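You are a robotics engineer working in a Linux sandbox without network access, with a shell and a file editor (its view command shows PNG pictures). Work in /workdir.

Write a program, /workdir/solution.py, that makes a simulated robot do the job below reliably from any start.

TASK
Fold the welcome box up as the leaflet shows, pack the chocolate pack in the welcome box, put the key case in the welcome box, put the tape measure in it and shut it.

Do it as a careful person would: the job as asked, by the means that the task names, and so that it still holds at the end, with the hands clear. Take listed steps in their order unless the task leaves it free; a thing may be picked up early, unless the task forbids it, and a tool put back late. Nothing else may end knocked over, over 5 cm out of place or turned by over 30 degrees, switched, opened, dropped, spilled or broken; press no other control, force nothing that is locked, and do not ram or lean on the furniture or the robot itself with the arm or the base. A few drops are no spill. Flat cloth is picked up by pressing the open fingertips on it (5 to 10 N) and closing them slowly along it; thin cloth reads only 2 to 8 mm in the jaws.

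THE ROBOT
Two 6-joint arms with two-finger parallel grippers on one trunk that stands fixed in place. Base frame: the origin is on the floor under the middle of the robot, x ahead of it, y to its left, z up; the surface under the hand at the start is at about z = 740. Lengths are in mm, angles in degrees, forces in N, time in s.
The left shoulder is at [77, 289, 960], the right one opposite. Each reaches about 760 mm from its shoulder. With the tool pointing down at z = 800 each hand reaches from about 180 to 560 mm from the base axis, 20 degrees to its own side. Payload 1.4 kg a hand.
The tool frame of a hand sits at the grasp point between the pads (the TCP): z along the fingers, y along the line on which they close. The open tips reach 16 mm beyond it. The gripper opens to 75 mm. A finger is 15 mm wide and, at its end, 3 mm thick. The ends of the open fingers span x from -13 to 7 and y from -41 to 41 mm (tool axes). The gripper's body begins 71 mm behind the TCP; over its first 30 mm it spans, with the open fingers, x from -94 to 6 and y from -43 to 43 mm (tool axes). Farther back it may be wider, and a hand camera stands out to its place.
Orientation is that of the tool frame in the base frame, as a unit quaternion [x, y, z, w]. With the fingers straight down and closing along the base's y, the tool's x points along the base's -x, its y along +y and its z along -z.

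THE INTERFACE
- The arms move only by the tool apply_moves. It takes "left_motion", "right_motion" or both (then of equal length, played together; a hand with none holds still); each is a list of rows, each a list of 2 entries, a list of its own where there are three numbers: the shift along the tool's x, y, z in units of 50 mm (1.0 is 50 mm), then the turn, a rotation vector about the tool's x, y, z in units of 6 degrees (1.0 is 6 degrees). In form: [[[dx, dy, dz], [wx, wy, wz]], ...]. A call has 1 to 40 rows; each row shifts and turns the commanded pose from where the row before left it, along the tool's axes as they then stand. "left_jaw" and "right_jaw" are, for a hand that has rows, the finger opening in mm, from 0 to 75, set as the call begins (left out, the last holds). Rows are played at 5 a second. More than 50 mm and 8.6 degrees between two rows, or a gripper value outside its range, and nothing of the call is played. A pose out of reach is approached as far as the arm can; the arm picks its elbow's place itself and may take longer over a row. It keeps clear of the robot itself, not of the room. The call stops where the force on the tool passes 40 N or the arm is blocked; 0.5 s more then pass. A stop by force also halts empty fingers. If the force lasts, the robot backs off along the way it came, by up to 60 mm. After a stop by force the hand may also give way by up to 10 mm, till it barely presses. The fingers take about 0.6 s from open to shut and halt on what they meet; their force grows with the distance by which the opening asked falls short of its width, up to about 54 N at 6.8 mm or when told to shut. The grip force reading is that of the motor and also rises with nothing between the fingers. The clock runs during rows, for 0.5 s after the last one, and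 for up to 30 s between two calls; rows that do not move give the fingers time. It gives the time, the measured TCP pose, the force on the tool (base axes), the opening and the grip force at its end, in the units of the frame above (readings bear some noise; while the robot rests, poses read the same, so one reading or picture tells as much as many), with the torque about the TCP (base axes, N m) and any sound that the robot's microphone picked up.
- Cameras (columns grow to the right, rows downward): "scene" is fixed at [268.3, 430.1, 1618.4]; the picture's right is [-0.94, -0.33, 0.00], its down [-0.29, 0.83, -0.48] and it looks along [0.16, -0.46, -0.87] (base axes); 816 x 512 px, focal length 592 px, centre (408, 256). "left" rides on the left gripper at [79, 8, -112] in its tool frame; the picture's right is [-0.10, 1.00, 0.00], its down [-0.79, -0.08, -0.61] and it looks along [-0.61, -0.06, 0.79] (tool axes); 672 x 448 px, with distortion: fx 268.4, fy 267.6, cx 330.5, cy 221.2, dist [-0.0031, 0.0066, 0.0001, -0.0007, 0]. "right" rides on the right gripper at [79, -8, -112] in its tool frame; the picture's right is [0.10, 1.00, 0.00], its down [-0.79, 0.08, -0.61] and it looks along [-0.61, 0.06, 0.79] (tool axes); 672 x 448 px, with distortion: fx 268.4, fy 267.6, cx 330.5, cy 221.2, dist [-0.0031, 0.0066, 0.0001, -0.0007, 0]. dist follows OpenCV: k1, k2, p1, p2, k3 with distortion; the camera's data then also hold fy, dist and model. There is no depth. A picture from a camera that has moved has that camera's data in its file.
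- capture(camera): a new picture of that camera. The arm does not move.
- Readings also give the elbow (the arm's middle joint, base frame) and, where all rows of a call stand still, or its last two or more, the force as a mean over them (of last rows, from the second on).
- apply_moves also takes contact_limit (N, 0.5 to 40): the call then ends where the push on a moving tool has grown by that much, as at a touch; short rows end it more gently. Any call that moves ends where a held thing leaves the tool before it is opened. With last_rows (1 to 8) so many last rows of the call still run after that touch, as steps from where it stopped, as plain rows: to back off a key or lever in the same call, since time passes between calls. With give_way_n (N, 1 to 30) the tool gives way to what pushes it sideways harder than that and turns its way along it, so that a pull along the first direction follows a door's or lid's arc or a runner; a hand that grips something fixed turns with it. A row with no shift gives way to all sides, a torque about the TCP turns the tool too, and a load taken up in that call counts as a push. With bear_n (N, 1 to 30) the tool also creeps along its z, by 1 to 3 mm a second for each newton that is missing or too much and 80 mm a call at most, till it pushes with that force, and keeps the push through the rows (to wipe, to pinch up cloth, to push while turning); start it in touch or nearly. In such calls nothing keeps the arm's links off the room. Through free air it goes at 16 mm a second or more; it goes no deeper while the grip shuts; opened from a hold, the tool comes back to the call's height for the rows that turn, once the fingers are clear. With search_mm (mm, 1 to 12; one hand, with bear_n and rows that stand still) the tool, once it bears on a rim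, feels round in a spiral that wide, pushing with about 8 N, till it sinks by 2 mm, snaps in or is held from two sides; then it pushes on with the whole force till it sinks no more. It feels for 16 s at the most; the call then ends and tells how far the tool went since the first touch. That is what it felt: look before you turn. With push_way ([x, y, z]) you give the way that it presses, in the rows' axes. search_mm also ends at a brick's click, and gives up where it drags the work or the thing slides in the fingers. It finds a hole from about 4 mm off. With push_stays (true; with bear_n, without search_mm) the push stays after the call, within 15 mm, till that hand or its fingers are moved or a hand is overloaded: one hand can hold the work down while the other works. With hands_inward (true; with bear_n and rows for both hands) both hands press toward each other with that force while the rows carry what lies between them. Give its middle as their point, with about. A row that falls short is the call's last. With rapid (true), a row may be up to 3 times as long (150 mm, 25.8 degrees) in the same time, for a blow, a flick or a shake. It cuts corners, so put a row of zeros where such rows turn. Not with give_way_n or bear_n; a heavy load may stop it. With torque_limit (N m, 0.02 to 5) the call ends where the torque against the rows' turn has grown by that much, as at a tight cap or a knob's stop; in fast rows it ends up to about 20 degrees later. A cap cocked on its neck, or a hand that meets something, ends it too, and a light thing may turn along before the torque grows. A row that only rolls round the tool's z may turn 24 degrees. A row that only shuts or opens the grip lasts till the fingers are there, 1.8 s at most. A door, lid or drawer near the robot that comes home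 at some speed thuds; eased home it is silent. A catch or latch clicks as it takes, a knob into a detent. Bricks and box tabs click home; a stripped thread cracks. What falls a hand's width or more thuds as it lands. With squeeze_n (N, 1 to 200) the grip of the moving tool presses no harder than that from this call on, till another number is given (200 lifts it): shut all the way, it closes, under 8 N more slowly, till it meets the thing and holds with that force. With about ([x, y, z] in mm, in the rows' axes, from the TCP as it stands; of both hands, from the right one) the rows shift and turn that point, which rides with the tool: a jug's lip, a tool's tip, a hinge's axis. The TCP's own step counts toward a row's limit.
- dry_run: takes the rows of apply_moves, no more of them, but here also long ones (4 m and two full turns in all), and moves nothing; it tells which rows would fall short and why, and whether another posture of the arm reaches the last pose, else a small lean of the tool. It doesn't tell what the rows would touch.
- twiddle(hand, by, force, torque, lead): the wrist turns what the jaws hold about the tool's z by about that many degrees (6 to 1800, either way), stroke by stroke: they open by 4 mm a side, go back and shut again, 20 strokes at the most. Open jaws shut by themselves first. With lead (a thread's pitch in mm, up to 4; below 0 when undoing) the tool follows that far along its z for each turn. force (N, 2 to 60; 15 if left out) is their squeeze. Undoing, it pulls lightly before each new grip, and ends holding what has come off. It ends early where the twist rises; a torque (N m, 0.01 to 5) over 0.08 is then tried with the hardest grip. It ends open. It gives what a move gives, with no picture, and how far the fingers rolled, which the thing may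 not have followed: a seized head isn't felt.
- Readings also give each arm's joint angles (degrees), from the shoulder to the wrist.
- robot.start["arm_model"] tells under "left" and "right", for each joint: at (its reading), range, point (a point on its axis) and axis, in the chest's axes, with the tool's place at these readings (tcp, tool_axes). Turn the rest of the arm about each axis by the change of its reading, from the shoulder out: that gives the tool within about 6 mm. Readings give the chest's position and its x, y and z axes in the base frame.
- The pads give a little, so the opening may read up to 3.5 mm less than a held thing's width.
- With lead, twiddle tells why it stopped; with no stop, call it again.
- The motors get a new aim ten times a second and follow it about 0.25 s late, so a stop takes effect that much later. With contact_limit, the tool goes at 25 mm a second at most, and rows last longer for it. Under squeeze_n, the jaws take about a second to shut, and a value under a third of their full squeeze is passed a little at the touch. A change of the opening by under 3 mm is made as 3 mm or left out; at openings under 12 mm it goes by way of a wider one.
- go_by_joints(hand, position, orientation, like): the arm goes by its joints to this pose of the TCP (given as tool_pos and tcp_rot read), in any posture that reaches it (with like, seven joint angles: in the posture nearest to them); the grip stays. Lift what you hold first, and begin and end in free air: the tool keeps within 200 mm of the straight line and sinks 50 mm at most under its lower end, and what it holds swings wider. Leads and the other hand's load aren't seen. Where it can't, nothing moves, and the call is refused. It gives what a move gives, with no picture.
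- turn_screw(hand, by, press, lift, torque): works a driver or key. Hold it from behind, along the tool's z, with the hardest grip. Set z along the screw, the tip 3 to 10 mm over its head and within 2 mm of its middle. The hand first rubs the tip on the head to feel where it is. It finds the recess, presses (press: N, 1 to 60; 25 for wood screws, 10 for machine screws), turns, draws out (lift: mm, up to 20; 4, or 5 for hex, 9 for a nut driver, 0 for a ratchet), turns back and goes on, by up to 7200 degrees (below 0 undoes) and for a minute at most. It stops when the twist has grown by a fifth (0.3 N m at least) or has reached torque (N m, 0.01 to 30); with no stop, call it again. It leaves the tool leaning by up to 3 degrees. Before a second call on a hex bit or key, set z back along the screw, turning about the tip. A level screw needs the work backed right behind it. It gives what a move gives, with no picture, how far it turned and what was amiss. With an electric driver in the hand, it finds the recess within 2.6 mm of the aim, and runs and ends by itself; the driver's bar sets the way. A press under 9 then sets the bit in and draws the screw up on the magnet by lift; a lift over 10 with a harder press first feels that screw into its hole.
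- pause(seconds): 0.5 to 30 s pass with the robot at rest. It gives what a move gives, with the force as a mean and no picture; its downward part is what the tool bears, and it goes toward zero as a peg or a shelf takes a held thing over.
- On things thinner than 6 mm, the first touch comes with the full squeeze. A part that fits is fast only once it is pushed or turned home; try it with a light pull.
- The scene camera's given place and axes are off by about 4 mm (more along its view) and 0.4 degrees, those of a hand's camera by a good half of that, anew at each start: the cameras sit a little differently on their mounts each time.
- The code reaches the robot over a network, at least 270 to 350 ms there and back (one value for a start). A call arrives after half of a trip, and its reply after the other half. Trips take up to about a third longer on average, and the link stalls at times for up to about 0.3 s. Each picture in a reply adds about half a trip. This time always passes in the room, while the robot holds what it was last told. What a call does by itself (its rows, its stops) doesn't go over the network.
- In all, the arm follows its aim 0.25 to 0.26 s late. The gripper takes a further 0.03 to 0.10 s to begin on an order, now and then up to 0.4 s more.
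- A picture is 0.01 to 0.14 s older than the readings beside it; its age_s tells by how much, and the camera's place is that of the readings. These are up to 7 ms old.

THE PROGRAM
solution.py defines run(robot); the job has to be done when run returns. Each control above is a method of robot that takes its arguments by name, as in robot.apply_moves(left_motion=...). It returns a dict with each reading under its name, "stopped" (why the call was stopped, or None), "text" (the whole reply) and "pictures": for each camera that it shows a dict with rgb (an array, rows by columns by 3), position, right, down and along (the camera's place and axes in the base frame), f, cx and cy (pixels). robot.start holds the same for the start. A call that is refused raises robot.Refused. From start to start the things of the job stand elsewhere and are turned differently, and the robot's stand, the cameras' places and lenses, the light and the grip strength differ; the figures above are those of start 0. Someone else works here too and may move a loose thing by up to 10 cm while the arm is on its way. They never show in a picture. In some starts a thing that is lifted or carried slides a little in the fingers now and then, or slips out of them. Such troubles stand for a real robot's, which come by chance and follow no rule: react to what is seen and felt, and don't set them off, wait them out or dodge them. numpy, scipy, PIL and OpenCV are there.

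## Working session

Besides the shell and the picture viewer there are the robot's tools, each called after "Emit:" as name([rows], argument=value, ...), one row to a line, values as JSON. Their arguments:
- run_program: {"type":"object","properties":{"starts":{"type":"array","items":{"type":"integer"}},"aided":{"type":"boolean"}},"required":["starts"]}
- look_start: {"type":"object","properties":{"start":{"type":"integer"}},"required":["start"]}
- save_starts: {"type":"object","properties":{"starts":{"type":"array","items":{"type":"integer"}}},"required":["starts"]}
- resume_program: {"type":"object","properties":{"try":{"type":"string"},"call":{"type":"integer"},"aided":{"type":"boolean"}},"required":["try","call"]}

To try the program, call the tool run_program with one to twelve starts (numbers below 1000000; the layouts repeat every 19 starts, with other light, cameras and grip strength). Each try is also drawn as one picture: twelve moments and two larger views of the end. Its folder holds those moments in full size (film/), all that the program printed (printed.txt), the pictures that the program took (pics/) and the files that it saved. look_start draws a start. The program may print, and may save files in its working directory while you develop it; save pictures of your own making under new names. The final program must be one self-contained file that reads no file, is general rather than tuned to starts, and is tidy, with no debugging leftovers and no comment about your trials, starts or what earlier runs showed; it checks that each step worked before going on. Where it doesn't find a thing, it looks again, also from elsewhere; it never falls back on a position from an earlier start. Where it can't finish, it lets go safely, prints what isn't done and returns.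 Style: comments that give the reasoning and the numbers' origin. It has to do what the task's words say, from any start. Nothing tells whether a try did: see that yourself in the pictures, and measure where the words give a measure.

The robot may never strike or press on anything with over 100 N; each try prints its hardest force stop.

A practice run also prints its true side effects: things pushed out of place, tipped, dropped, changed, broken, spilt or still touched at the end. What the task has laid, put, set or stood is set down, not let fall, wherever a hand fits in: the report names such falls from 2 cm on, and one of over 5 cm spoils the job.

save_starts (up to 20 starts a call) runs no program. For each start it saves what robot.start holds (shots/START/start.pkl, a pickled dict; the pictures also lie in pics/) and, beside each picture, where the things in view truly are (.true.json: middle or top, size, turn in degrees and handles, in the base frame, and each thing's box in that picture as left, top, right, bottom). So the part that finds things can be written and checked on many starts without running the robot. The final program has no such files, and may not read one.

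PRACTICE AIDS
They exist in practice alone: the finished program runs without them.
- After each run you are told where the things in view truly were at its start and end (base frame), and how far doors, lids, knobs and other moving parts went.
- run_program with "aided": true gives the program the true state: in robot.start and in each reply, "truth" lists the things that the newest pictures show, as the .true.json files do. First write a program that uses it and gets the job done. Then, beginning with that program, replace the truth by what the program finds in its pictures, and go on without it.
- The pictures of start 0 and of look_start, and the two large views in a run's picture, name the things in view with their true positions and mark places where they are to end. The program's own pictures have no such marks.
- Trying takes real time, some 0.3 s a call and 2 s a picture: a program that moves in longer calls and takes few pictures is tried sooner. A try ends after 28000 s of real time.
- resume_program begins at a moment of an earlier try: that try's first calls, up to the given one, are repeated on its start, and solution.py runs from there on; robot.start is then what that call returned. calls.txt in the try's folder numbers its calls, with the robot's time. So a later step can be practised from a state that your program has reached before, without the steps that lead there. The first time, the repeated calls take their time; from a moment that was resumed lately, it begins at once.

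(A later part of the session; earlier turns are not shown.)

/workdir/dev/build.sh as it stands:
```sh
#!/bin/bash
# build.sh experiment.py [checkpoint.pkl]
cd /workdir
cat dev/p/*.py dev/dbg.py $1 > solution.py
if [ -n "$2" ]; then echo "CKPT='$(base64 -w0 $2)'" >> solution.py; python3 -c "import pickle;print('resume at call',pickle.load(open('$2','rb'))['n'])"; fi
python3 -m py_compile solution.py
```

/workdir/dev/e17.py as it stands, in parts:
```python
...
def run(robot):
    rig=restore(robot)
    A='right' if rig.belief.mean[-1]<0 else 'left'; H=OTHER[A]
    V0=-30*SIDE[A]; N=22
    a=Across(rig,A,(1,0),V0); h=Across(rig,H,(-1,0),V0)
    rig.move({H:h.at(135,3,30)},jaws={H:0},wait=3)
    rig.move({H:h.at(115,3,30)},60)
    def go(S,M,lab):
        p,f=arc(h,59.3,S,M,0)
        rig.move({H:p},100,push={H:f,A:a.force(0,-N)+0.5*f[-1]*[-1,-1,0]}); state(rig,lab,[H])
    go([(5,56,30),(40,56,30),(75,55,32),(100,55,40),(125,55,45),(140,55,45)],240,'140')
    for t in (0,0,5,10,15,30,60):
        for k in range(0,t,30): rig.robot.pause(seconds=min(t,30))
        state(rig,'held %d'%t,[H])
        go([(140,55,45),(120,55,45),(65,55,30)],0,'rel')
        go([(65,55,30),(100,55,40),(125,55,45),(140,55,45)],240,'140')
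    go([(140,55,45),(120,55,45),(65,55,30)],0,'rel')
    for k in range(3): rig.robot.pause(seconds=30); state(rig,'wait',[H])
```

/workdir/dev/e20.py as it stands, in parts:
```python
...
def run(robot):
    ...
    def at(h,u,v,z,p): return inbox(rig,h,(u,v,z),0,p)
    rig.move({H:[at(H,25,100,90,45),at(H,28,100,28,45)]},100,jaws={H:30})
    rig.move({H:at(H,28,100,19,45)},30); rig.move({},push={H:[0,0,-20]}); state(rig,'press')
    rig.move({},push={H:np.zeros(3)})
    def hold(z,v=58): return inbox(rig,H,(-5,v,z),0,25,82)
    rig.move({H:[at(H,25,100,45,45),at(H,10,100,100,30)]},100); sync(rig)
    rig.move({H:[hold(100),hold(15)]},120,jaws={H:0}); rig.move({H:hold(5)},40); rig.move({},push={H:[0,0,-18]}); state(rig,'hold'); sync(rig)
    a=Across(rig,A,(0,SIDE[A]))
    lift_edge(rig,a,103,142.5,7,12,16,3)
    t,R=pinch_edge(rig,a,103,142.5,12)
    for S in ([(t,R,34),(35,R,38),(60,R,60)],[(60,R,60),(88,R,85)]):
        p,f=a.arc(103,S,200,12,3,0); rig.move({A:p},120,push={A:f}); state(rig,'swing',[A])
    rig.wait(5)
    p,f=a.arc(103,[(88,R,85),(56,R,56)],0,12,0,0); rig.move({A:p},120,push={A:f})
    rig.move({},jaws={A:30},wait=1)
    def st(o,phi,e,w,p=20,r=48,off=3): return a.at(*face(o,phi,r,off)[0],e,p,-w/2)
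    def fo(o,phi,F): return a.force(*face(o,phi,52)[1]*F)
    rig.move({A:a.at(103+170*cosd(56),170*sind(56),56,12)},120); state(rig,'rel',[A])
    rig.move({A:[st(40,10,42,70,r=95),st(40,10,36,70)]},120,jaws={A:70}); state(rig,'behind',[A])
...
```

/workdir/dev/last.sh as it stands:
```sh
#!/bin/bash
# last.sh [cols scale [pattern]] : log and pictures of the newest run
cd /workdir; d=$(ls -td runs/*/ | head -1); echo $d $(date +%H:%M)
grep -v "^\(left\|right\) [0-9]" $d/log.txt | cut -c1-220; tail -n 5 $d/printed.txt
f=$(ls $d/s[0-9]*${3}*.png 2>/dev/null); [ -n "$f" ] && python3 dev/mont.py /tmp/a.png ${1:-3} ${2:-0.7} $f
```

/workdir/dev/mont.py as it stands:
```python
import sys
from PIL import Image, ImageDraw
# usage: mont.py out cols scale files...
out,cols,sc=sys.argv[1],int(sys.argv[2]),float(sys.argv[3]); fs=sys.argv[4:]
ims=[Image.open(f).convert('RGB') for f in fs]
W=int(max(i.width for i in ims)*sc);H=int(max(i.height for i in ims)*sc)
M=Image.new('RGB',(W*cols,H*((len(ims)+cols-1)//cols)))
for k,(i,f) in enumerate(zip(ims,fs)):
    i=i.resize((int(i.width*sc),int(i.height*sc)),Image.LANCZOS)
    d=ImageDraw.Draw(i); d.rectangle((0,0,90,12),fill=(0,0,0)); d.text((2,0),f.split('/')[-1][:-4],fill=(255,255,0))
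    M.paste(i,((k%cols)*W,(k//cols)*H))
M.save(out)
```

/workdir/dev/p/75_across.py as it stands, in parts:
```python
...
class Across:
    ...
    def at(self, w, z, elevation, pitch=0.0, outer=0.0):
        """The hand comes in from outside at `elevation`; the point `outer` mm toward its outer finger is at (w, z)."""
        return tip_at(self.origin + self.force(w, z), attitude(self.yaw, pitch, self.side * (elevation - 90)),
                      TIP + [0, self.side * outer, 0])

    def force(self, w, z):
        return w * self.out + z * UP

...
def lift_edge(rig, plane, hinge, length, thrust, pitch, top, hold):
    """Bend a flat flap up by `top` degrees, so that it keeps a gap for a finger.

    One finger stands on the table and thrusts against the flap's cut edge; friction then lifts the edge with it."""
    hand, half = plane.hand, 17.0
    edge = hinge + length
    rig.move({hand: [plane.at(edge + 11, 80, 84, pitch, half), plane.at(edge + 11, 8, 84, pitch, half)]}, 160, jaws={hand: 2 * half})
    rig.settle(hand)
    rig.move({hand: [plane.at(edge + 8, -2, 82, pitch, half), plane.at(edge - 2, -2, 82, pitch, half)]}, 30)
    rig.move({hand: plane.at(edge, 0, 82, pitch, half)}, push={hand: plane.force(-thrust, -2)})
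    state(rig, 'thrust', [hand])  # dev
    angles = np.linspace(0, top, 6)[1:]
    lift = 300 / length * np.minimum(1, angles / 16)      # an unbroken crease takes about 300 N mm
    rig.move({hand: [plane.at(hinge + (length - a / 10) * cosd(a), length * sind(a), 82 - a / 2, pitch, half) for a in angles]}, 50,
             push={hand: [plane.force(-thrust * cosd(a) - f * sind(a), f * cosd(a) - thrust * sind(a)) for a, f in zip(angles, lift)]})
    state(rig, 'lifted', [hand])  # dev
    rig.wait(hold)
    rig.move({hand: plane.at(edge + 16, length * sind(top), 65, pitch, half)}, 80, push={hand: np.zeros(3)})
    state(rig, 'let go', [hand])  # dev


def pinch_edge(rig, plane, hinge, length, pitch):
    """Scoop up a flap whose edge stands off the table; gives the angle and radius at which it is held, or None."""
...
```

Emit:
resume_program(try="039_start2", call=227, aided=true)

```text
start 2: the program crashed; ended at 455 s after 23 calls; force stops 0; side effects: welcome box is still touched; picture: runs/043_start2/film.png
truly, at the start (base frame, mm): welcome box middle [370.0, 42.0, 741.0], turned -98.0 degrees; chocolate pack middle [313.0, -299.0, 748.0], turned 97.0 degrees; welcome box inside top [373.0, 42.0, 743.0], turned -98.0 degrees; key case middle [379.0, 376.0, 748.0], turned -167.0 degrees; tape measure middle [575.0, 325.0, 748.0], turned -155.0 degrees; welcome box left wall top middle [394.0, 216.0, 741.0], turned to 0.0 degrees (shut 90.0, open 0.0); welcome box left inner wall middle [399.0, 253.0, 741.0], turned to 0.0 degrees (shut 90.0, open 0.0); welcome box left outer wall middle [389.0, 179.0, 741.0], turned to -0.0 degrees (shut 90.0, open 0.0); welcome box left front ear middle [296.0, 180.0, 741.0], turned to -0.0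 degrees (shut 90.0, open 0.0); welcome box left back ear middle [478.0, 155.0, 741.0], turned to 0.0 degrees (shut 90.0, open 0.0); welcome box right front ear middle [261.0, -70.0, 741.0], turned to -0.0 degrees (shut 90.0, open 0.0); welcome box right outer wall middle [350.0, -95.0, 741.0], turned to -0.0 degrees (shut 90.0, open 0.0); welcome box right wall top middle [345.0, -132.0, 741.0], turned to 0.0 degrees (shut 90.0, open 0.0); welcome box right inner wall middle [340.0, -169.0, 741.0], turned to 0.0 degrees (shut 90.0, open 0.0); welcome box front wall middle [277.0, 55.0, 741.0], turned to 0.0 degrees (shut 90.0, open 0.0); welcome box left lid wing middle [570.0, 133.0, 741.0], turned to 0.0 degrees (shut 90.0, open 0.0)
truly, at the end (base frame, mm): welcome box middle [396.0, 10.0, 741.0], turned -77.0 degrees; chocolate pack middle [313.0, -299.0, 748.0], turned 97.0 degrees; welcome box right front ear middle [385.0, -95.0, 776.0], turned to 89.5 degrees (shut 90.0, open 0.0); welcome box left inner wall middle [349.0, 218.0, 742.0], turned to -0.1 degrees (shut 90.0, open 0.0); welcome box right inner wall middle [417.0, -84.0, 777.0], turned to 97.2 degrees (shut 90.0, open 0.0); welcome box right outer wall middle [419.0, -91.0, 776.0], turned to 89.6 degrees (shut 90.0, open 0.0); welcome box right wall top middle [418.0, -88.0, 811.0], turned to 82.2 degrees (shut 90.0, open 0.0); welcome box left wall top middle [358.0, 181.0, 742.0], turned to -0.2 degrees (shut 90.0, open 0.0); welcome box front wall middle [337.0, -4.0, 776.0], turned to 87.7 degrees (shut 90.0, open 0.0); welcome box left outer wall middle [366.0, 144.0, 742.0], turned to 0.1 degrees (shut 90.0, open 0.0); welcome box back wall middle [455.0, 23.0, 776.0], turned to 87.7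 degrees (shut 90.0, open 0.0); welcome box left back ear middle [407.0, 126.0, 776.0], turned to 64.6 degrees (shut 90.0, open 0.0); welcome box left front ear middle [341.0, 101.0, 776.0], turned to 87.0 degrees (shut 90.0, open 0.0); welcome box right lid wing middle [483.0, -91.0, 868.0], turned to 0.4 degrees (shut 90.0, open 0.0); welcome box lid middle [458.0, 24.0, 868.0], turned to 1.1 degrees (shut 90.0, open 0.0); welcome box left lid wing middle [431.0, 138.0, 868.0], turned to 1.0 degrees (shut 90.0, open 0.0)
truly, parts that move: welcome box left wall top turns from 90 (shut) to 0 (open) degrees: 0 at the start, -0.6 to 0.1 on the way, -0.2 at the end; welcome box left inner wall turns from 90 (shut) to 0 (open) degrees: 0 at the start, -0.5 to 0 on the way, -0.1 at the end; welcome box left outer wall turns from 90 (shut) to 0 (open) degrees: -0 at the start, -0 to 0.6 on the way, 0.1 at the end; welcome box left front ear turns from 90 (shut) to 0 (open) degrees: -0 at the start, -0 to 87 on the way, 87 at the end; welcome box left back ear turns from 90 (shut) to 0 (open) degrees: 0 at the start, 0 to 64.6 on the way, 64.6 at the end; welcome box right front ear turns from 90 (shut) to 0 (open) degrees: -0 at the start, -0 to 89.6 on the way, 89.5 at the end; welcome box right outer wall turns from 90 (shut) to 0 (open) degrees: -0 at the start, -0 to 89.7 on the way, 89.6 at the end; welcome box right wall top turns from 90 (shut) to 0 (open) degrees: 0 at the start, 0 to 82.2 on the way, 82.2 at the end
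Traceback (most recent call last):
  File "solution.py", line 970, in run
    t,R=pinch_edge(rig,a,103,142.5,12)
    ^^^
TypeError: cannot unpack non-iterable NoneType object
```

```bash
cd /workdir && dev/last.sh; ls runs/043_start2/film
```

```text
runs/043_start2/ 22:49
   #234 STOPPED stopped in row 5 (right hand): the arm was blocked (hand on something outside); the commanded pose is now the measured one
   #234 ['heard: click, click']
#234 press L (5,251,107) d(0,0,0) F(0.0,0.0,0.0) R (33,-96,24) d(0,0,0) F(0.0,0.0,0.0) | F=87 B=87 lid=1 Lw=1 Rfe=90 Ro=90 Rt=82 Ri=97 box 395,12,741 y13 t0
#239 hold L (4,251,107) d(0,0,-0) F(0.0,0.0,-0.0) R (-27,-64,-2) d(-22,-6,-7) F(1.9,0.5,-20.1) | F=88 B=87 lid=1 Lfe=87 Lw=1 Rfe=90 Ro=90 Rt=82 Ri=97 box 395,11,741 y13 t0
#244 thrust L (1,226,4) d(1,-3,2) F(0.2,-7.0,-5.2) | F=88 B=88 Lfe=87 Lbe=65 Rfe=90 Ro=90 Rt=82 Ri=97 box 395,11,741 y13 t0
#245 lifted L (4,195,56) d(4,-28,12) F(0.4,-1.2,0.3) | F=88 B=88 Lfe=87 Lbe=65 Lo=1 Lt=-1 Lw=1 Rfe=90 Ro=90 Rt=82 Ri=97 box 395,11,741 y13 t0
#247 let go L (0,246,46) d(0,0,-0) F(-0.4,0.2,0.2) | F=88 B=88 lid=1 Lbe=65 Lo=1 Lt=-1 Rfe=90 Ro=90 Rt=82 Ri=97 box 395,11,741 y13 t0
#249 under L (2,218,33) d(2,5,-4) F(0.3,-2.5,0.4) | F=88 B=88 Lfe=87 Lbe=65 Rfe=90 Ro=90 Rt=82 Ri=97 box 396,10,741 y13 t0
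#250 pinch 0.0 L (0,219,32) d(0,0,-1) F(-0.1,0.3,0.3) | F=88 B=88 Lfe=87 Lbe=65 Rfe=90 Ro=90 Rt=82 Ri=97 box 396,10,741 y13 t0
  File "solution.py", line 970, in run
    t,R=pinch_edge(rig,a,103,142.5,12)
    ^^^
TypeError: cannot unpack non-iterable NoneType object
00_412s.png
01_412s.png
02_412s.png
03_435s.png
04_435s.png
05_435s.png
06_435s.png
07_435s.png
08_435s.png
09_455s.png
10_455s.png
11_455s.png
```

```bash
cd /workdir && for r in 042 041 040 038 035; do echo == $r; grep -h "thrust\|lifted\| pre \| t16\| t28\|under\| rel \| hold" runs/${r}_start2/log.txt | cut -c1-170 | head -8; done; echo; grep -h " pre \| t[0-9]* " runs/028_start2/log.txt runs/029_start2/log.txt | cut -c1-170 | head -30
```

```text
== 042
#239 hold L (4,251,107) d(0,0,-0) F(0.0,0.0,0.0) R (-11,-60,0) d(-6,-2,-5) F(-0.5,-0.5,-16.0) | F=88 B=88 lid=1 Lfe=87 Lw=1 Rfe=90 Ro=90 Rt=84 Ri=96 box 395,11,741 y13 t0
#244 thrust L (-1,226,4) d(-1,-2,2) F(0.3,-6.4,1.0) | F=88 B=88 Lfe=87 Lbe=65 Rfe=90 Ro=90 Rt=84 Ri=96 box 395,11,741 y13 t0
#245 lifted L (-1,222,39) d(-1,-3,2) F(0.3,-6.4,0.8) | F=88 B=88 Lfe=87 Lbe=65 Lo=2 Lt=12 Li=12 Rfe=90 Ro=90 Rt=84 Ri=96 box 395,11,741 y13 t0
#246 under L (-4,206,49) d(-4,-4,4) F(0.5,-0.1,0.2) | F=88 B=88 Lfe=87 Lbe=65 Lo=1 Lw=1 Rfe=90 Ro=90 Rt=84 Ri=96 box 395,11,741 y13 t0
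== 041
#232 hold L (5,250,107) d(5,0,-3) F(-0.7,-0.2,2.4) R (11,-97,6) d(-14,3,-8) F(1.2,-0.8,-20.0) | F=84 B=84 lid=1 Lw=1 Rfe=90 Ro=90 Rt=82 Ri=97 box 397,13,742 y13 t0
#237 hold L (1,249,107) d(5,0,-3) F(-0.7,-0.1,2.2) R (-20,-62,-1) d(-15,-4,-6) F(1.1,0.3,-19.3) | F=88 B=88 lid=1 Lw=1 Rfe=90 Ro=90 Rt=85 Ri=94 box 397,13,741 y13 t0
#244 pre L (3,222,2) d(3,-3,-0) F(-0.7,-6.8,-4.0) R (-21,-62,-1) d(-16,-4,-6) F(1.0,0.3,-19.2) | F=88 B=88 Lfe=87 Lbe=65 Rfe=90 Ro=90 Rt=85 Ri=94 box 397,13,741 y13 t0
#245 t16 L (3,215,43) d(3,-4,-1) F(-0.2,-5.9,-0.3) | F=88 B=88 Lfe=87 Lbe=65 Lo=3 Lt=14 Li=13 Lw=1 Rfe=90 Ro=90 Rt=85 Ri=94 box 397,13,741 y13 t0
#246 t28 L (6,188,78) d(6,-19,4) F(-0.6,-2.2,-2.0) | F=88 B=88 Lfe=87 Lbe=65 Lt=8 Li=1 Lw=1 Rfe=90 Ro=90 Rt=85 Ri=94 box 397,13,741 y13 t0
#248 rel L (3,258,42) d(3,-1,-4) F(-1.0,1.4,1.1) | F=88 B=88 lid=1 Lbe=65 Lt=8 Li=1 Rfe=90 Ro=90 Rt=85 Ri=94 box 397,13,741 y13 t0
#250 under L (4,230,2) d(4,2,-3) F(-1.2,-2.3,-1.8) | F=88 B=88 Lfe=87 Lbe=65 Lt=11 Li=3 Rfe=90 Ro=90 Rt=85 Ri=94 box 397,13,741 y13 t0
== 040
#232 hold L (5,250,107) d(5,0,-3) F(-0.8,-0.1,2.4) R (10,-98,5) d(-15,2,-9) F(0.4,-0.8,-18.7) | F=84 B=84 lid=1 Lw=1 Rfe=90 Ro=90 Rt=83 Ri=97 box 396,12,742 y13 t0
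#239 pre L (5,223,2) d(5,-3,-0) F(-0.6,-6.8,-2.3) R (7,-99,4) d(-16,1,-10) F(0.3,-0.9,-18.2) | F=88 B=87 Lfe=87 Lbe=65 Rfe=90 Ro=90 Rt=90 Ri=91 box 396,12,742 y13 t0
#240 t16 L (7,215,41) d(7,-4,-3) F(-1.2,-6.3,-1.7) | F=88 B=87 Lfe=87 Lbe=65 Lo=3 Lt=13 Li=12 Rfe=90 Ro=90 Rt=90 Ri=91 box 396,11,742 y13 t0
#241 t28 L (9,191,78) d(9,-17,4) F(-0.9,-3.3,-2.8) | F=88 B=88 Lbe=65 Lt=9 Li=-1 Lw=1 Rfe=90 Ro=90 Rt=90 Ri=91 box 397,11,742 y13 t0
#243 rel L (1,258,42) d(1,-1,-4) F(-1.1,1.1,0.7) | F=88 B=88 lid=1 Lbe=65 Lt=9 Li=-1 Rfe=90 Ro=90 Rt=90 Ri=91 box 396,11,742 y13 t0
#245 under L (4,229,1) d(4,1,-4) F(-1.2,-0.1,-0.3) | F=88 B=88 Lfe=87 Lbe=65 Lo=1 Lt=11 Li=1 Rfe=90 Ro=90 Rt=90 Ri=91 box 396,11,742 y13 t0
== 038
== 035
#172 rel L (-2,102,109) d(-2,0,-1) F(0.5,-0.1,0.3) R (-39,-224,130) d(-2,-1,0) F(0.1,0.2,-0.7) | F=82 B=78 lid=-1 tuck=-2 Lfe=87 Lbe=64 box 393,5,741 y4 t0
#179 hold L (-4,49,0) d(-9,4,-3) F(0.4,0.1,-18.4) R (0,-234,1) d(0,-1,-0) F(-0.1,0.2,-0.5) | F=82 B=78 Lfe=87 Lbe=64 Rfe=89 Rbe=80 box 393,5,741 y4 t0
#181 pre L (-3,45,2) d(-8,0,-1) F(0.9,-3.2,-19.4) R (1,-222,2) d(1,4,-0) F(0.2,6.0,1.5) | F=82 B=78 Lfe=87 Lbe=64 Rfe=89 Rbe=80 box 393,5,741 y4 t0
#182 t16 R (0,-213,46) d(0,6,2) F(0.5,5.7,-0.7) | F=82 B=78 Lfe=87 Lbe=64 Rfe=89 Rbe=80 Ro=3 Rt=14 Ri=14 box 393,5,741 y4 t0
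#183 t28 R (0,-192,75) d(0,16,1) F(-0.1,3.1,-1.0) | F=82 B=78 Lfe=87 Lbe=64 Rfe=89 Rbe=80 Ro=5 Rt=37 Ri=16 box 393,5,741 y4 t0
#184 rel R (-1,-257,44) d(-1,2,-2) F(-0.5,-0.8,0.9) | F=82 B=78 lid=-1 Lfe=87 Lbe=64 Rt=12 Ri=1 box 393,5,741 y4 t0
#186 under R (-1,-228,4) d(-1,0,-1) F(-0.8,0.3,-0.0) | F=82 B=78 lid=-1 Lfe=87 Lbe=64 Rfe=89 Rt=13 Ri=2 box 393,5,741 y4 t0

#53 pre L (-22,0,0) d(-2,0,-3) F(4.2,0.0,-19.4) R (280,-1,2) d(-5,-1,0) F(-6.9,0.2,0.5) |  box 400,63,741 y-86 t0
#54 t28 L (-22,0,0) d(-2,0,-3) F(4.3,0.0,-19.5) R (248,-2,123) d(-6,-2,1) F(-5.7,0.5,0.4) | B=12 lid=21 tuck=7 box 400,63,741 y-86 t0
#58 t30 L (-22,1,0) d(-2,1,-3) F(0.4,-0.2,-19.7) R (251,1,108) d(-2,1,-6) F(3.9,-1.5,4.2) | B=20 lid=11 tuck=1 box 400,62,742 y-86 t1
#59 t60 L (-22,1,1) d(-1,1,-3) F(0.2,-0.2,-19.7) R (175,0,189) d(4,0,-6) F(0.0,-0.3,5.0) | F=1 B=49 lid=12 tuck=-5 box 400,61,743 y-86 t1
#60 t85 L (-21,1,1) d(-1,1,-3) F(0.1,-0.5,-19.8) R (86,0,220) d(8,0,-5) F(-2.0,-0.2,5.9) | F=1 B=77 lid=10 tuck=-12 box 400,61,742 y-86 t1
== checkpoint b50 call 63 t 123.3
#65 t55 L (-20,1,-0) d(0,1,-3) F(-0.5,-0.4,-19.4) R (98,-2,39) d(4,-2,-5) F(-1.2,0.1,0.7) | F=1 B=47 lid=6 box 400,60,741 y-86 t0
#66 t80 L (-19,1,0) d(1,1,-3) F(1.9,-0.4,-19.1) R (64,-2,64) d(-9,-2,9) F(-2.8,-0.2,0.4) | F=1 B=87 lid=6 box 400,60,741 y-86 t0
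#67 t100 L (-20,1,0) d(1,1,-3) F(2.0,-0.4,-19.2) R (44,-3,62) d(-10,-3,6) F(-2.9,0.2,-1.0) | F=1 B=106 lid=6 box 400,60,741 y-86 t0
#68 t120 L (-20,1,0) d(1,1,-3) F(1.6,-0.4,-19.2) R (26,-5,53) d(-9,-5,2) F(-2.1,0.2,-1.6) | F=1 B=124 lid=6 box 400,60,741 y-86 t0
#69 t135 L (-20,1,0) d(0,1,-3) F(1.3,-0.3,-19.3) R (17,-5,45) d(-6,-5,2) F(-2.7,0.5,-3.7) | F=1 B=135 lid=4 Lbe=-1 Rbe=-1 box 400,60,741 y-86 t0
#70 t150 L (-20,1,0) d(0,1,-3) F(0.8,-0.6,-19.4) R (14,-5,41) d(-1,-5,10) F(-5.2,1.7,-8.7) | F=1 B=139 lid=-1 Lbe=-7 Rbe=-7 box 400,60,741 y-86 t0
#71 t160 L (-20,1,-0) d(0,1,-3) F(0.2,-0.5,-19.2) R (12,-6,37) d(0,-6,14) F(-5.7,2.1,-11.9) | F=1 B=143 lid=-6 Lbe=-17 Rbe=-17 box 400,60,741 y-86 t0
== checkpoint b call 75 t 141.8
#84 pre L (-117,30,4) d(0,0,1) F(11.1,0.0,-0.6) R (20,26,-2) d(-2,-4,-3) F(-4.4,-0.0,-19.5) | F=1 B=72 Lbe=-5 Rbe=-5 box 405,66,741 y-86 t0
#85 t15 L (-116,30,19) d(-1,0,-3) F(10.6,0.3,3.4) R (21,26,-2) d(-1,-4,-3) F(-4.5,0.0,-19.5) | F=12 B=72 Lbe=-5 Rbe=-5 box 405,66,741 y-86 t0
#86 t25 L (-116,30,25) d(-4,0,-10) F(10.8,-0.3,2.1) R (21,26,-2) d(-1,-4,-3) F(-4.5,0.0,-19.5) | F=17 B=72 Lbe=-5 Rbe=-5 box 405,66,741 y-86 t0
#87 t30 L (-115,30,29) d(-6,0,-12) F(10.8,-0.4,1.7) R (21,26,-2) d(-1,-4,-3) F(-4.5,0.0,-19.5) | F=19 B=72 Lbe=-5 Rbe=-5 box 405,66,741 y-86 t0
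== checkpoint flift call 89 t 165.7
#92 t40 L (-110,32,39) d(-6,2,4) F(6.7,0.3,0.7) R (23,26,-3) d(1,-4,-4) F(-0.8,0.1,-19.9) | F=40 B=72 Lbe=-5 Rbe=-5 box 405,65,741 y-86 t0
#93 t75 L (-78,31,56) d(-1,1,2) F(5.2,-0.4,-0.2) R (23,26,-2) d(1,-4,-3) F(-1.6,0.2,-20.2) | F=76 B=72 Lbe=-5 Rbe=-5 box 405,65,741 y-86 t0
#94 t100 L (-52,31,57) d(2,1,1) F(3.9,-0.2,-1.0) R (23,26,-2) d(1,-4,-3) F(-1.7,0.2,-20.2) | F=102 B=72 Lbe=-5 Rbe=-5 box 405,65,741 y-86 t0
#95 t125 L (-31,31,48) d(0,1,-1) F(3.6,-0.5,-2.7) R (23,26,-2) d(1,-4,-3) F(-1.2,-0.0,-20.2) | F=125 B=72 Lbe=-5 Rbe=-5 box 405,65,741 y-86 t0
#96 t140 L (-23,31,40) d(-3,1,1) F(4.3,0.1,-4.2) R (23,26,-2) d(1,-4,-3) F(-1.0,0.1,-20.5) | F=136 B=72 Lfe=-2 Lbe=-5 Rfe=-2 Rbe=-5 box 405,65,741 y-86 t0
#97 t150 L (-20,31,38) d(-6,1,5) F(6.1,0.3,-7.5) R (24,25,-3) d(2,-5,-4) F(-0.6,0.1,-20.2) | F=140 B=72 Lfe=-9 Lbe=-5 Rfe=-9 Rbe=-5 box 405,65,741 y-86 t0
#98 t160 L (-18,31,34) d(-9,1,10) F(7.4,0.4,-10.9) R (25,25,-3) d(3,-5,-4) F(-0.3,-0.2,-20.4) | F=144 B=72 Lfe=-18 Lbe=-5 Rfe=-18 Rbe=-5 box 405,65,741 y-86 t0
== checkpoint f call 102 t 184.9
```

```bash
cd /workdir && grep -h "#88\|#89\|#9[01]" runs/029_start2/log.txt | cut -c1-170; python3 - <<'E'
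s=open('dev/p/75_across.py').read()
s=s.replace("plane.at(edge + 8, -2, 82, pitch, half), plane.at(edge - 2, -2, 82, pitch, half)","plane.at(edge + 8, -1, 82, pitch, half), plane.at(edge - 3, -1, 82, pitch, half)").replace("plane.force(-thrust, -2)","plane.force(-thrust, -0.5)")
open('dev/p/75_across.py','w').write(s)
s=open('dev/e20.py').read()
s=s.replace("    lift_edge(rig,a,103,142.5,7,12,16,3)\n    t,R=pinch_edge(rig,a,103,142.5,12)\n","    for k in range(3):\n        lift_edge(rig,a,103,142.5,7,0,16,2)\n        got=pinch_edge(rig,a,103,142.5,12)\n        if got: break\n    t,R=got\n")
open('dev/e20.py','w').write(s)
E
dev/build.sh dev/e20.py runs/039_start2/ck_sider.pkl && python3 dev/dry.py
```

```text
#89 rel L (-142,31,11) d(-2,1,7) F(2.5,1.2,-2.7) R (25,25,-4) d(3,-5,-5) F(0.5,-0.2,-20.5) | F=3 B=72 Lbe=-5 Rbe=-5 box 405,66,741 y-86 t0
#91 under L (-126,32,1) d(-11,2,-2) F(6.0,0.1,-2.8) R (26,25,-4) d(4,-5,-5) F(0.5,-0.3,-20.3) | F=7 B=72 Lbe=-5 Rbe=-5 box 405,65,741 y-86 t0
resume at call 227
dry ok; tight joints: {}
```

Emit:
resume_program(try="039_start2", call=227, aided=true)

```text
start 2: the program ran to its end; ended at 509 s after 52 calls; force stops 0; side effects: none; picture: runs/044_start2/film.png
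truly, at the start (base frame, mm): welcome box middle [370.0, 42.0, 741.0], turned -98.0 degrees; chocolate pack middle [313.0, -299.0, 748.0], turned 97.0 degrees; welcome box inside top [373.0, 42.0, 743.0], turned -98.0 degrees; key case middle [379.0, 376.0, 748.0], turned -167.0 degrees; tape measure middle [575.0, 325.0, 748.0], turned -155.0 degrees; welcome box left wall top middle [394.0, 216.0, 741.0], turned to 0.0 degrees (shut 90.0, open 0.0); welcome box left inner wall middle [399.0, 253.0, 741.0], turned to 0.0 degrees (shut 90.0, open 0.0); welcome box left outer wall middle [389.0, 179.0, 741.0], turned to -0.0 degrees (shut 90.0, open 0.0); welcome box left front ear middle [296.0, 180.0, 741.0], turned to -0.0 degrees (shut 90.0, open 0.0); welcome box left back ear middle [478.0, 155.0, 741.0], turned to 0.0 degrees (shut 90.0, open 0.0); welcome box right front ear middle [261.0, -70.0, 741.0], turned to -0.0 degrees (shut 90.0, open 0.0); welcome box right outer wall middle [350.0, -95.0, 741.0], turned to -0.0 degrees (shut 90.0, open 0.0); welcome box right wall top middle [345.0, -132.0, 741.0], turned to 0.0 degrees (shut 90.0, open 0.0); welcome box right inner wall middle [340.0, -169.0, 741.0], turned to 0.0 degrees (shut 90.0, open 0.0); welcome box front wall middle [277.0, 55.0, 741.0], turned to 0.0 degrees (shut 90.0, open 0.0); welcome box left lid wing middle [570.0, 133.0, 741.0], turned to 0.0 degrees (shut 90.0, open 0.0)
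truly, at the end (base frame, mm): welcome box middle [399.0, 10.0, 741.0], turned -79.0 degrees; chocolate pack middle [313.0, -299.0, 748.0], turned 97.0 degrees; welcome box inside top [403.0, 11.0, 743.0], turned -79.0 degrees; key case middle [379.0, 376.0, 748.0], turned -167.0 degrees; welcome box right lid wing middle [482.0, -94.0, 868.0], turned to 0.4 degrees (shut 90.0, open 0.0); welcome box right wall top middle [418.0, -88.0, 811.0], turned to 83.0 degrees (shut 90.0, open 0.0); welcome box left lid wing middle [435.0, 137.0, 868.0], turned to 1.0 degrees (shut 90.0, open 0.0); welcome box left wall top middle [379.0, 108.0, 811.0], turned to 90.0 degrees (shut 90.0, open 0.0); welcome box right outer wall middle [419.0, -92.0, 776.0], turned to 89.6 degrees (shut 90.0, open 0.0); welcome box right front ear middle [386.0, -95.0, 775.0], turned to 89.5 degrees (shut 90.0, open 0.0); welcome box right inner wall middle [418.0, -85.0, 777.0], turned to 96.3 degrees (shut 90.0, open 0.0); welcome box left front ear middle [347.0, 102.0, 775.0], turned to 89.5 degrees (shut 90.0, open 0.0); welcome box left outer wall middle [378.0, 111.0, 776.0], turned to 89.6 degrees (shut 90.0, open 0.0); welcome box left inner wall middle [380.0, 104.0, 777.0], turned to 89.4 degrees (shut 90.0, open 0.0); welcome box left back ear middle [411.0, 115.0, 775.0], turned to 89.5 degrees (shut 90.0, open 0.0); welcome box lid middle [459.0, 22.0, 868.0], turned to -0.7 degrees (shut 90.0, open 0.0)
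truly, parts that move: welcome box left wall top turns from 90 (shut) to 0 (open) degrees: 0 at the start, 0 to 99.3 on the way, 90 at the end; welcome box left inner wall turns from 90 (shut) to 0 (open) degrees: 0 at the start, -1.7 to 99.9 on the way, 89.4 at the end; welcome box left outer wall turns from 90 (shut) to 0 (open) degrees: -0 at the start, -0 to 90.3 on the way, 89.6 at the end; welcome box left front ear turns from 90 (shut) to 0 (open) degrees: -0 at the start, -0 to 90 on the way, 89.5 at the end; welcome box left back ear turns from 90 (shut) to 0 (open) degrees: 0 at the start, 0 to 90 on the way, 89.5 at the end; welcome box right front ear turns from 90 (shut) to 0 (open) degrees: -0 at the start, -0 to 89.6 on the way, 89.5 at the end; welcome box right outer wall turns from 90 (shut) to 0 (open) degrees: -0 at the start, -0 to 89.7 on the way, 89.6 at the end; welcome box right wall top turns from 90 (shut) to 0 (open) degrees: 0 at the start, 0 to 83.5 on the way, 83 at the end
```

```bash
cd /workdir && dev/last.sh 2 0.8
```

```text
runs/044_start2/ 22:54
   #234 ['heard: click, click']
#234 press L (5,251,107) d(0,0,0) F(0.0,0.0,0.0) R (19,-100,11) d(-9,0,-8) F(-1.1,-0.7,-16.7) | F=83 B=86 lid=1 Lw=1 Rfe=90 Ro=90 Rt=82 Ri=97 box 395,11,742 y13 t0
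#239 hold L (4,251,107) d(0,0,0) F(0.0,0.0,0.0) R (-11,-60,0) d(-6,-2,-5) F(-0.7,-0.6,-15.9) | F=88 B=88 lid=1 Lfe=87 Lw=1 Rfe=90 Ro=90 Rt=84 Ri=96 box 395,11,741 y13 t0
#245 thrust L (0,226,3) d(0,-2,0) F(0.3,-6.2,1.9) | F=88 B=88 Lfe=87 Lbe=65 Rfe=90 Ro=90 Rt=84 Ri=96 box 395,11,741 y13 t0
#246 lifted L (0,214,48) d(0,-8,4) F(0.4,-5.5,0.5) | F=88 B=88 Lfe=87 Lbe=65 Lo=1 Lt=19 Li=17 Lw=1 Rfe=90 Ro=90 Rt=84 Ri=96 box 395,11,741 y13 t0
#248 let go L (-2,245,46) d(-2,-1,-0) F(0.7,1.3,3.0) | F=88 B=88 lid=1 Lbe=65 Lt=5 Li=4 Rfe=90 Ro=90 Rt=84 Ri=96 box 395,11,741 y13 t0
#250 under L (-1,214,34) d(-1,2,-2) F(0.0,-0.4,0.6) | F=88 B=88 Lfe=87 Lbe=65 Lo=3 Lt=8 Li=5 Rfe=90 Ro=90 Rt=84 Ri=96 box 395,11,741 y13 t0
#251 pinch 2.0 L (1,217,34) d(1,-2,1) F(-0.3,2.0,0.6) | F=88 B=88 Lfe=87 Lbe=65 Lo=6 Lt=14 Li=12 Rfe=90 Ro=90 Rt=84 Ri=96 box 395,12,741 y13 t0
#252 swing L (-3,185,95) d(-3,21,-10) F(0.3,-6.3,1.7) | F=88 B=83 Lfe=87 Lbe=67 Lo=23 Lt=25 Li=13 Lw=1 Rfe=90 Ro=90 Rt=84 Ri=96 box 394,12,750 y14 t5
#253 swing L (-4,151,117) d(-4,44,-5) F(-0.8,-9.0,1.0) | F=88 B=83 Lfe=87 Lbe=70 Lo=27 Lt=50 Li=11 Lw=1 Rfe=90 Ro=90 Rt=83 Ri=96 box 394,11,755 y14 t8
#257 rel L (0,198,141) d(0,0,1) F(-0.0,1.1,2.1) | F=88 B=87 lid=1 Lo=42 Lt=16 Li=3 Lw=1 Rfe=90 Ro=90 Rt=83 Ri=96 box 394,12,741 y13 t0
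#258 behind L (-3,216,56) d(-3,1,-1) F(0.8,-1.5,-0.4) | F=88 B=87 Lfe=89 Lbe=83 Lo=42 Lt=16 Li=3 Rfe=90 Ro=90 Rt=83 Ri=96 box 394,12,741 y13 t0
#259 (88, 30, 50, 70) L (2,109,101) d(2,-2,2) F(0.1,-1.0,-0.6) | F=88 B=87 Lfe=89 Lbe=89 Lo=84 Lt=31 Li=8 Lw=1 Rfe=90 Ro=90 Rt=83 Ri=96 box 394,12,741 y13 t0
#260 (86, 75, 62, 70) L (1,86,80) d(1,-4,2) F(0.3,-1.2,-4.9) | F=88 B=87 Lfe=90 Lbe=90 Lo=90 Lt=51 Li=15 Lw=1 Rfe=90 Ro=90 Rt=83 Ri=96 box 394,12,741 y13 t0
#261 (87, 90, 70, 66) w66.1 L (1,85,69) d(1,-1,-1) F(-0.4,0.5,-1.7) | F=88 B=87 Lfe=89 Lbe=89 Lo=88 Lt=71 Li=15 Lw=1 Rfe=90 Ro=90 Rt=83 Ri=96 box 394,12,741 y13 t0
#262 (88, 105, 80, 62) w62.2 L (1,85,59) d(1,2,-3) F(-0.7,0.3,-0.4) | F=88 B=88 Lfe=89 Lbe=89 Lo=86 Lt=90 Li=14 Lw=1 Rfe=90 Ro=90 Rt=83 Ri=96 box 395,12,741 y13 t0
#263 (89, 120, 88, 56, 28) w56.3 L (2,82,53) d(2,-1,1) F(-0.4,0.1,-1.9) | F=88 B=88 Lfe=89 Lbe=89 Lo=88 Lt=94 Li=21 Lw=1 Rfe=90 Ro=90 Rt=83 Ri=96 box 395,12,741 y13 t0
#264 (90, 135, 90, 47, 36) w47.3 L (0,83,39) d(0,-2,-2) F(-1.0,0.5,0.3) | F=88 B=88 Lfe=90 Lbe=90 Lo=90 Lt=99 Li=33 Lw=1 Rfe=90 Ro=90 Rt=83 Ri=96 box 395,12,741 y13 t0
#265 (90, 150, 90, 36, 42) w36.4 L (0,87,32) d(0,-1,-0) F(-0.3,0.4,-2.4) | F=88 B=88 Lfe=90 Lbe=90 Lo=90 Lt=99 Li=48 Lw=1 Rfe=90 Ro=90 Rt=83 Ri=96 box 395,12,741 y13 t0
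== checkpoint l150 call 265 t 485.0
#266 w27.7 L (24,91,25) d(-4,-1,-3) F(2.0,-0.2,-1.9) | F=88 B=88 Lfe=90 Lbe=90 Lo=89 Lt=96 Li=64 Lw=1 Rfe=90 Ro=90 Rt=83 Ri=96 box 398,11,741 y11 t0
     {'left outer': 89.1, 'left top': 95.9, 'left inner': 64.4, 'right outer': 89.6, 'right top': 83.2, 'right inner': 96.2, 'front': 87.9, 'back': 87.6}
   #267 STOPPED stopped in row 3 (left hand): the held thing left the tool; the commanded pose is now the measured one
#268 w17.4 L (28,99,26) d(0,1,-0) F(-0.1,0.1,-0.5) | F=87 B=87 Lfe=90 Lbe=90 Lo=90 Lt=80 Li=100 Lw=1 Rfe=90 Ro=90 Rt=83 Ri=96 box 399,10,741 y11 t0
     {'left outer': 89.7, 'left top': 79.7, 'left inner': 99.6, 'right outer': 89.6, 'right top': 83.1, 'right inner': 96.2, 'front': 87.4, 'back': 87.3}
   #269 ['heard: click, click']
#269 press L (18,100,15) d(-10,1,-6) F(-0.8,1.0,-6.7) | F=89 B=89 Lfe=90 Lbe=90 Lo=90 Lt=89 Li=90 Lw=1 Rfe=90 Ro=90 Rt=83 Ri=96 box 399,10,741 y11 t0
     {'left outer': 90.2, 'left top': 89.4, 'left inner': 90.0, 'right outer': 89.6, 'right top': 83.1, 'right inner': 96.3, 'front': 89.2, 'back': 89.1}
#270 shut w11.8 L (18,100,15) d(-10,1,-6) F(-1.7,1.2,-5.4) | F=89 B=89 Lfe=90 Lbe=90 Lo=90 Lt=90 Li=90 Lw=1 Rfe=90 Ro=90 Rt=83 Ri=96 box 399,10,741 y11 t0
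     {'left outer': 90.0, 'left top': 90.2, 'left inner': 90.2, 'right outer': 89.6, 'right top': 83.0, 'right inner': 96.3, 'front': 89.3, 'back': 89.2}
#271 shut w9.2 L (18,99,15) d(-10,0,-6) F(-1.1,1.1,-6.4) | F=89 B=89 Lfe=90 Lbe=90 Lo=90 Lt=90 Li=90 Lw=1 Rfe=90 Ro=90 Rt=83 Ri=96 box 399,10,741 y11 t0
     {'left outer': 89.6, 'left top': 90.2, 'left inner': 90.2, 'right outer': 89.6, 'right top': 83.0, 'right inner': 96.3, 'front': 89.3, 'back': 89.2}
#273 open L (26,98,20) d(-2,-1,-1) F(-2.2,1.2,4.0) R (-13,-63,-1) d(-8,-5,-6) F(-0.6,-0.1,-16.3) | F=89 B=89 Lfe=90 Lbe=90 Lo=90 Lt=90 Li=90 Lw=1 Rfe=90 Ro=90 Rt=83 Ri=96 box 399,10,741 y11 t0
#274 press L (18,100,13) d(-10,0,-6) F(-1.4,0.9,-13.7) | F=89 B=89 Lfe=90 Lbe=90 Lo=90 Lt=90 Li=89 Lw=1 Rfe=90 Ro=90 Rt=83 Ri=96 box 399,10,741 y11 t0
     {'left outer': 90.3, 'left top': 90.0, 'left inner': 89.4, 'right outer': 89.6, 'right top': 83.0, 'right inner': 96.3, 'front': 89.3, 'back': 89.3}
    off {'left outer': 89.6, 'left top': 90.0, 'left inner': 89.4, 'right outer': 89.6, 'right top': 83.0, 'right inner': 96.3, 'front': 89.3, 'back': 89.3}
#279 done L (-21,202,128) d(0,0,0) F(0.0,0.0,0.0) R (-25,-200,127) d(0,0,0) F(0.0,0.0,0.0) | lid=-1 Lfe=90 Lbe=90 Lo=90 Lt=90 Li=89 Lw=1 Rfe=90 Ro=90 Rt=83 Ri=96 box 399,10,741 y11 t0
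     {'left outer': 89.6, 'left top': 90.0, 'left inner': 89.4, 'right outer': 89.6, 'right top': 83.0, 'right inner': 96.3, 'front': None, 'back': None}
== checkpoint sides call 279 t 508.8
```

```bash
cd /workdir && ls runs/044_start2/ runs/044_start2/film | head -40; python3 -c "
import cv2
a=cv2.imread('runs/044_start2/film.png'); print(a.shape)
h=a.shape[0]; cv2.imwrite('/tmp/a.png',a[int(h*0.52):])"; cat dev/clear.py; ls shots/0 shots/0/pics
```

```text
runs/044_start2/:
calls.txt
ck_l150.pkl
ck_sides.pkl
film
film.png
log.txt
pics
printed.txt
s279_done_s.png
solution.py

runs/044_start2/film:
00_412s.png
01_412s.png
02_435s.png
03_435s.png
04_460s.png
05_460s.png
06_485s.png
07_485s.png
08_509s.png
09_509s.png
10_509s.png
11_509s.png
(1000, 1280, 3)
"""Offline clearance between a hand and the box's panels."""
import numpy as np, glob, pickle, cv2
_g={}
exec(''.join(open(f).read() for f in sorted(glob.glob('/workdir/dev/p/*.py'))),_g); globals().update(_g)
def _box(x0,x1,y0,y1,z0,z1,s=5):
    g=np.stack(np.meshgrid(*[np.linspace(a,b,max(2,int((b-a)/s)+1)) for a,b in ((x0,x1),(y0,y1),(z0,z1))],indexing='ij'),-1)
    m=np.ones(g.shape[:3],bool); m[1:-1,1:-1,1:-1]=False
    return g[m]
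def _cyl(c,axis,r,h):
    axis=unit(axis); a=unit(np.cross(axis,[0.3,0.5,0.7])); b=np.cross(axis,a)
    return np.array([np.array(c)+axis*t+rr*(a*cosd(k)+b*sind(k)) for t in np.linspace(-h/2,h/2,int(h/7)+2) for k in range(0,360,12) for rr in ((r,r*.66,r*.33) if abs(t)==h/2 else (r,))])
def hand_points(hand,opening=0):
    P={'tip':[],'finger':[]}
    for d in np.arange(0,80,3.):
        th=np.interp(d,[0,26,62,80],[3,7.8,23,25]); x0=-6-d*0.727
        for s in (1,-1):
            pts=[[x,s*(opening/2+y),15.3-d] for x in np.linspace(x0,5,int((5-x0)/4)+2) for y in (0,th)]+[[x,s*(opening/2+y),15.3-d] for x in (x0,5) for y in np.linspace(0,th,int(th/4)+2)]
            P['tip' if d<14 else 'finger']+=pts
    w=max(43,opening/2+25)
    P['plate']=_box(-94,6,-w,w,-101,-65)
    P['motor']=_cyl([-44,0,-150],[0,0,1],34,100)
    c=np.array([90,8*SIDE[hand],-124.])
    P['camera']=c+_box(-14,14,-14,14,-14,14)
    P['stalk']=np.vstack([_cyl((c+[-20,0,-140])/2*[1,0,1]+[0,c[1],0],c*[1,0,1]-[-20,0,-140],6,100)])
    return {k:np.array(v,float) for k,v in P.items()}
def _poly_dist(p,line):
    a=np.array([l[:2] for l in line],float); b=np.roll(a,-1,0); e=b-a
    t=np.clip(((p[:,None]-a)*e).sum(2)/(e*e).sum(1),0,1)
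    d=np.linalg.norm(p[:,None]-a-t[...,None]*e,axis=2).min(1)
    cross=((a[:,1]>p[:,None,1])!=(b[:,1]>p[:,None,1]))&(p[:,None,0]<a[:,0]+(p[:,None,1]-a[:,1])*e[:,0]/(e[:,1]+1e-12))
    return np.where(cross.sum(1)%2==1,0,d)
_H={}
_st=pickle.load(open('/workdir/shots/2/start.pkl','rb'))
ARMS={h:Arm(_st['arm_model'][h],pose(_st['chest position'])) for h in HANDS}
BOX=pose([400,0,TABLE])
def arm_points(hand,T,box=None):
    box=BOX if box is None else box; a=ARMS[hand]; W=box@T
    q=np.array([np.degrees(np.arctan2(W[1,3]-300*SIDE[hand],W[0,3]-60))*-1*0+a.zero[0],*a.zero[1:]])
    for t in (0.25,0.5,0.75,1): q,room=a.inverse(between(a.tool,W,t),q)
    F,p,ax=a.forward(q); B=inv(box)
    c=p[5]+ax[5]*((p[4]-p[5])@ax[5]); out=unit(p[4]-c)
    P={'j5':_cyl(c+72*out,out,31,66),'j4':_cyl(p[3],ax[3],34,70),'fore':_cyl((p[2]+p[3])/2,p[3]-p[2],27,np.linalg.norm(p[3]-p[2]))}
    return {k:carry(B,v) for k,v in P.items()},q,room
def clearance(hand,T,angles,opening=0,limit=12,box=None):
    """T: tool pose in the box's frame. Gives {(part,panel): mm} below limit."""
    if (hand,opening) not in _H: _H[hand,opening]=hand_points(hand,opening)
    out={}; poses=panel_poses(angles)
    parts,q,room=arm_points(hand,T,box)
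    if room<6: out['joints',str(np.round(q))]=room
    for part,w in {**{k:carry(T,v) for k,v in _H[hand,opening].items()},**parts}.items():
        if w[:,2].min()<limit and part!='tip': out[part,'table']=round(w[:,2].min())
        for name,P in poses.items():
            if name=='floor' and part=='tip': continue
            l=carry(inv(P),w); h=abs(l[:,2]-CARD/2); near=h<limit+2
            if not near.any(): continue
            d=np.hypot(np.maximum(h[near]-CARD/2,0),_poly_dist(l[near,:2],PANELS[name][3])).min()
            if d<limit: out[part,name]=round(d)
    return out
def show(label,c,skip=()):
    print(label,' '.join('%s/%s=%d'%(a,b.replace('left ','L').replace('right ','R'),d) for (a,b),d in c.items() if (a,b) not in skip and a not in skip))
def hand_gap(Tl,Tr,ol=0,orr=0,box=None):
    from scipy.spatial import cKDTree
    a,b=[np.vstack([carry(T,np.vstack(list(hand_points(h,o).values())))]+list(arm_points(h,T,box)[0].values())) for h,T,o in (('left',Tl,ol),('right',Tr,orr))]
    return round(cKDTree(a).query(b)[0].min())
shots/0:
pics
start.pkl

shots/0/pics:
000_left.json
000_left.png
000_left.true.json
000_right.json
000_right.png
000_right.true.json
000_scene.json
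000_scene.png
000_scene.true.json
```

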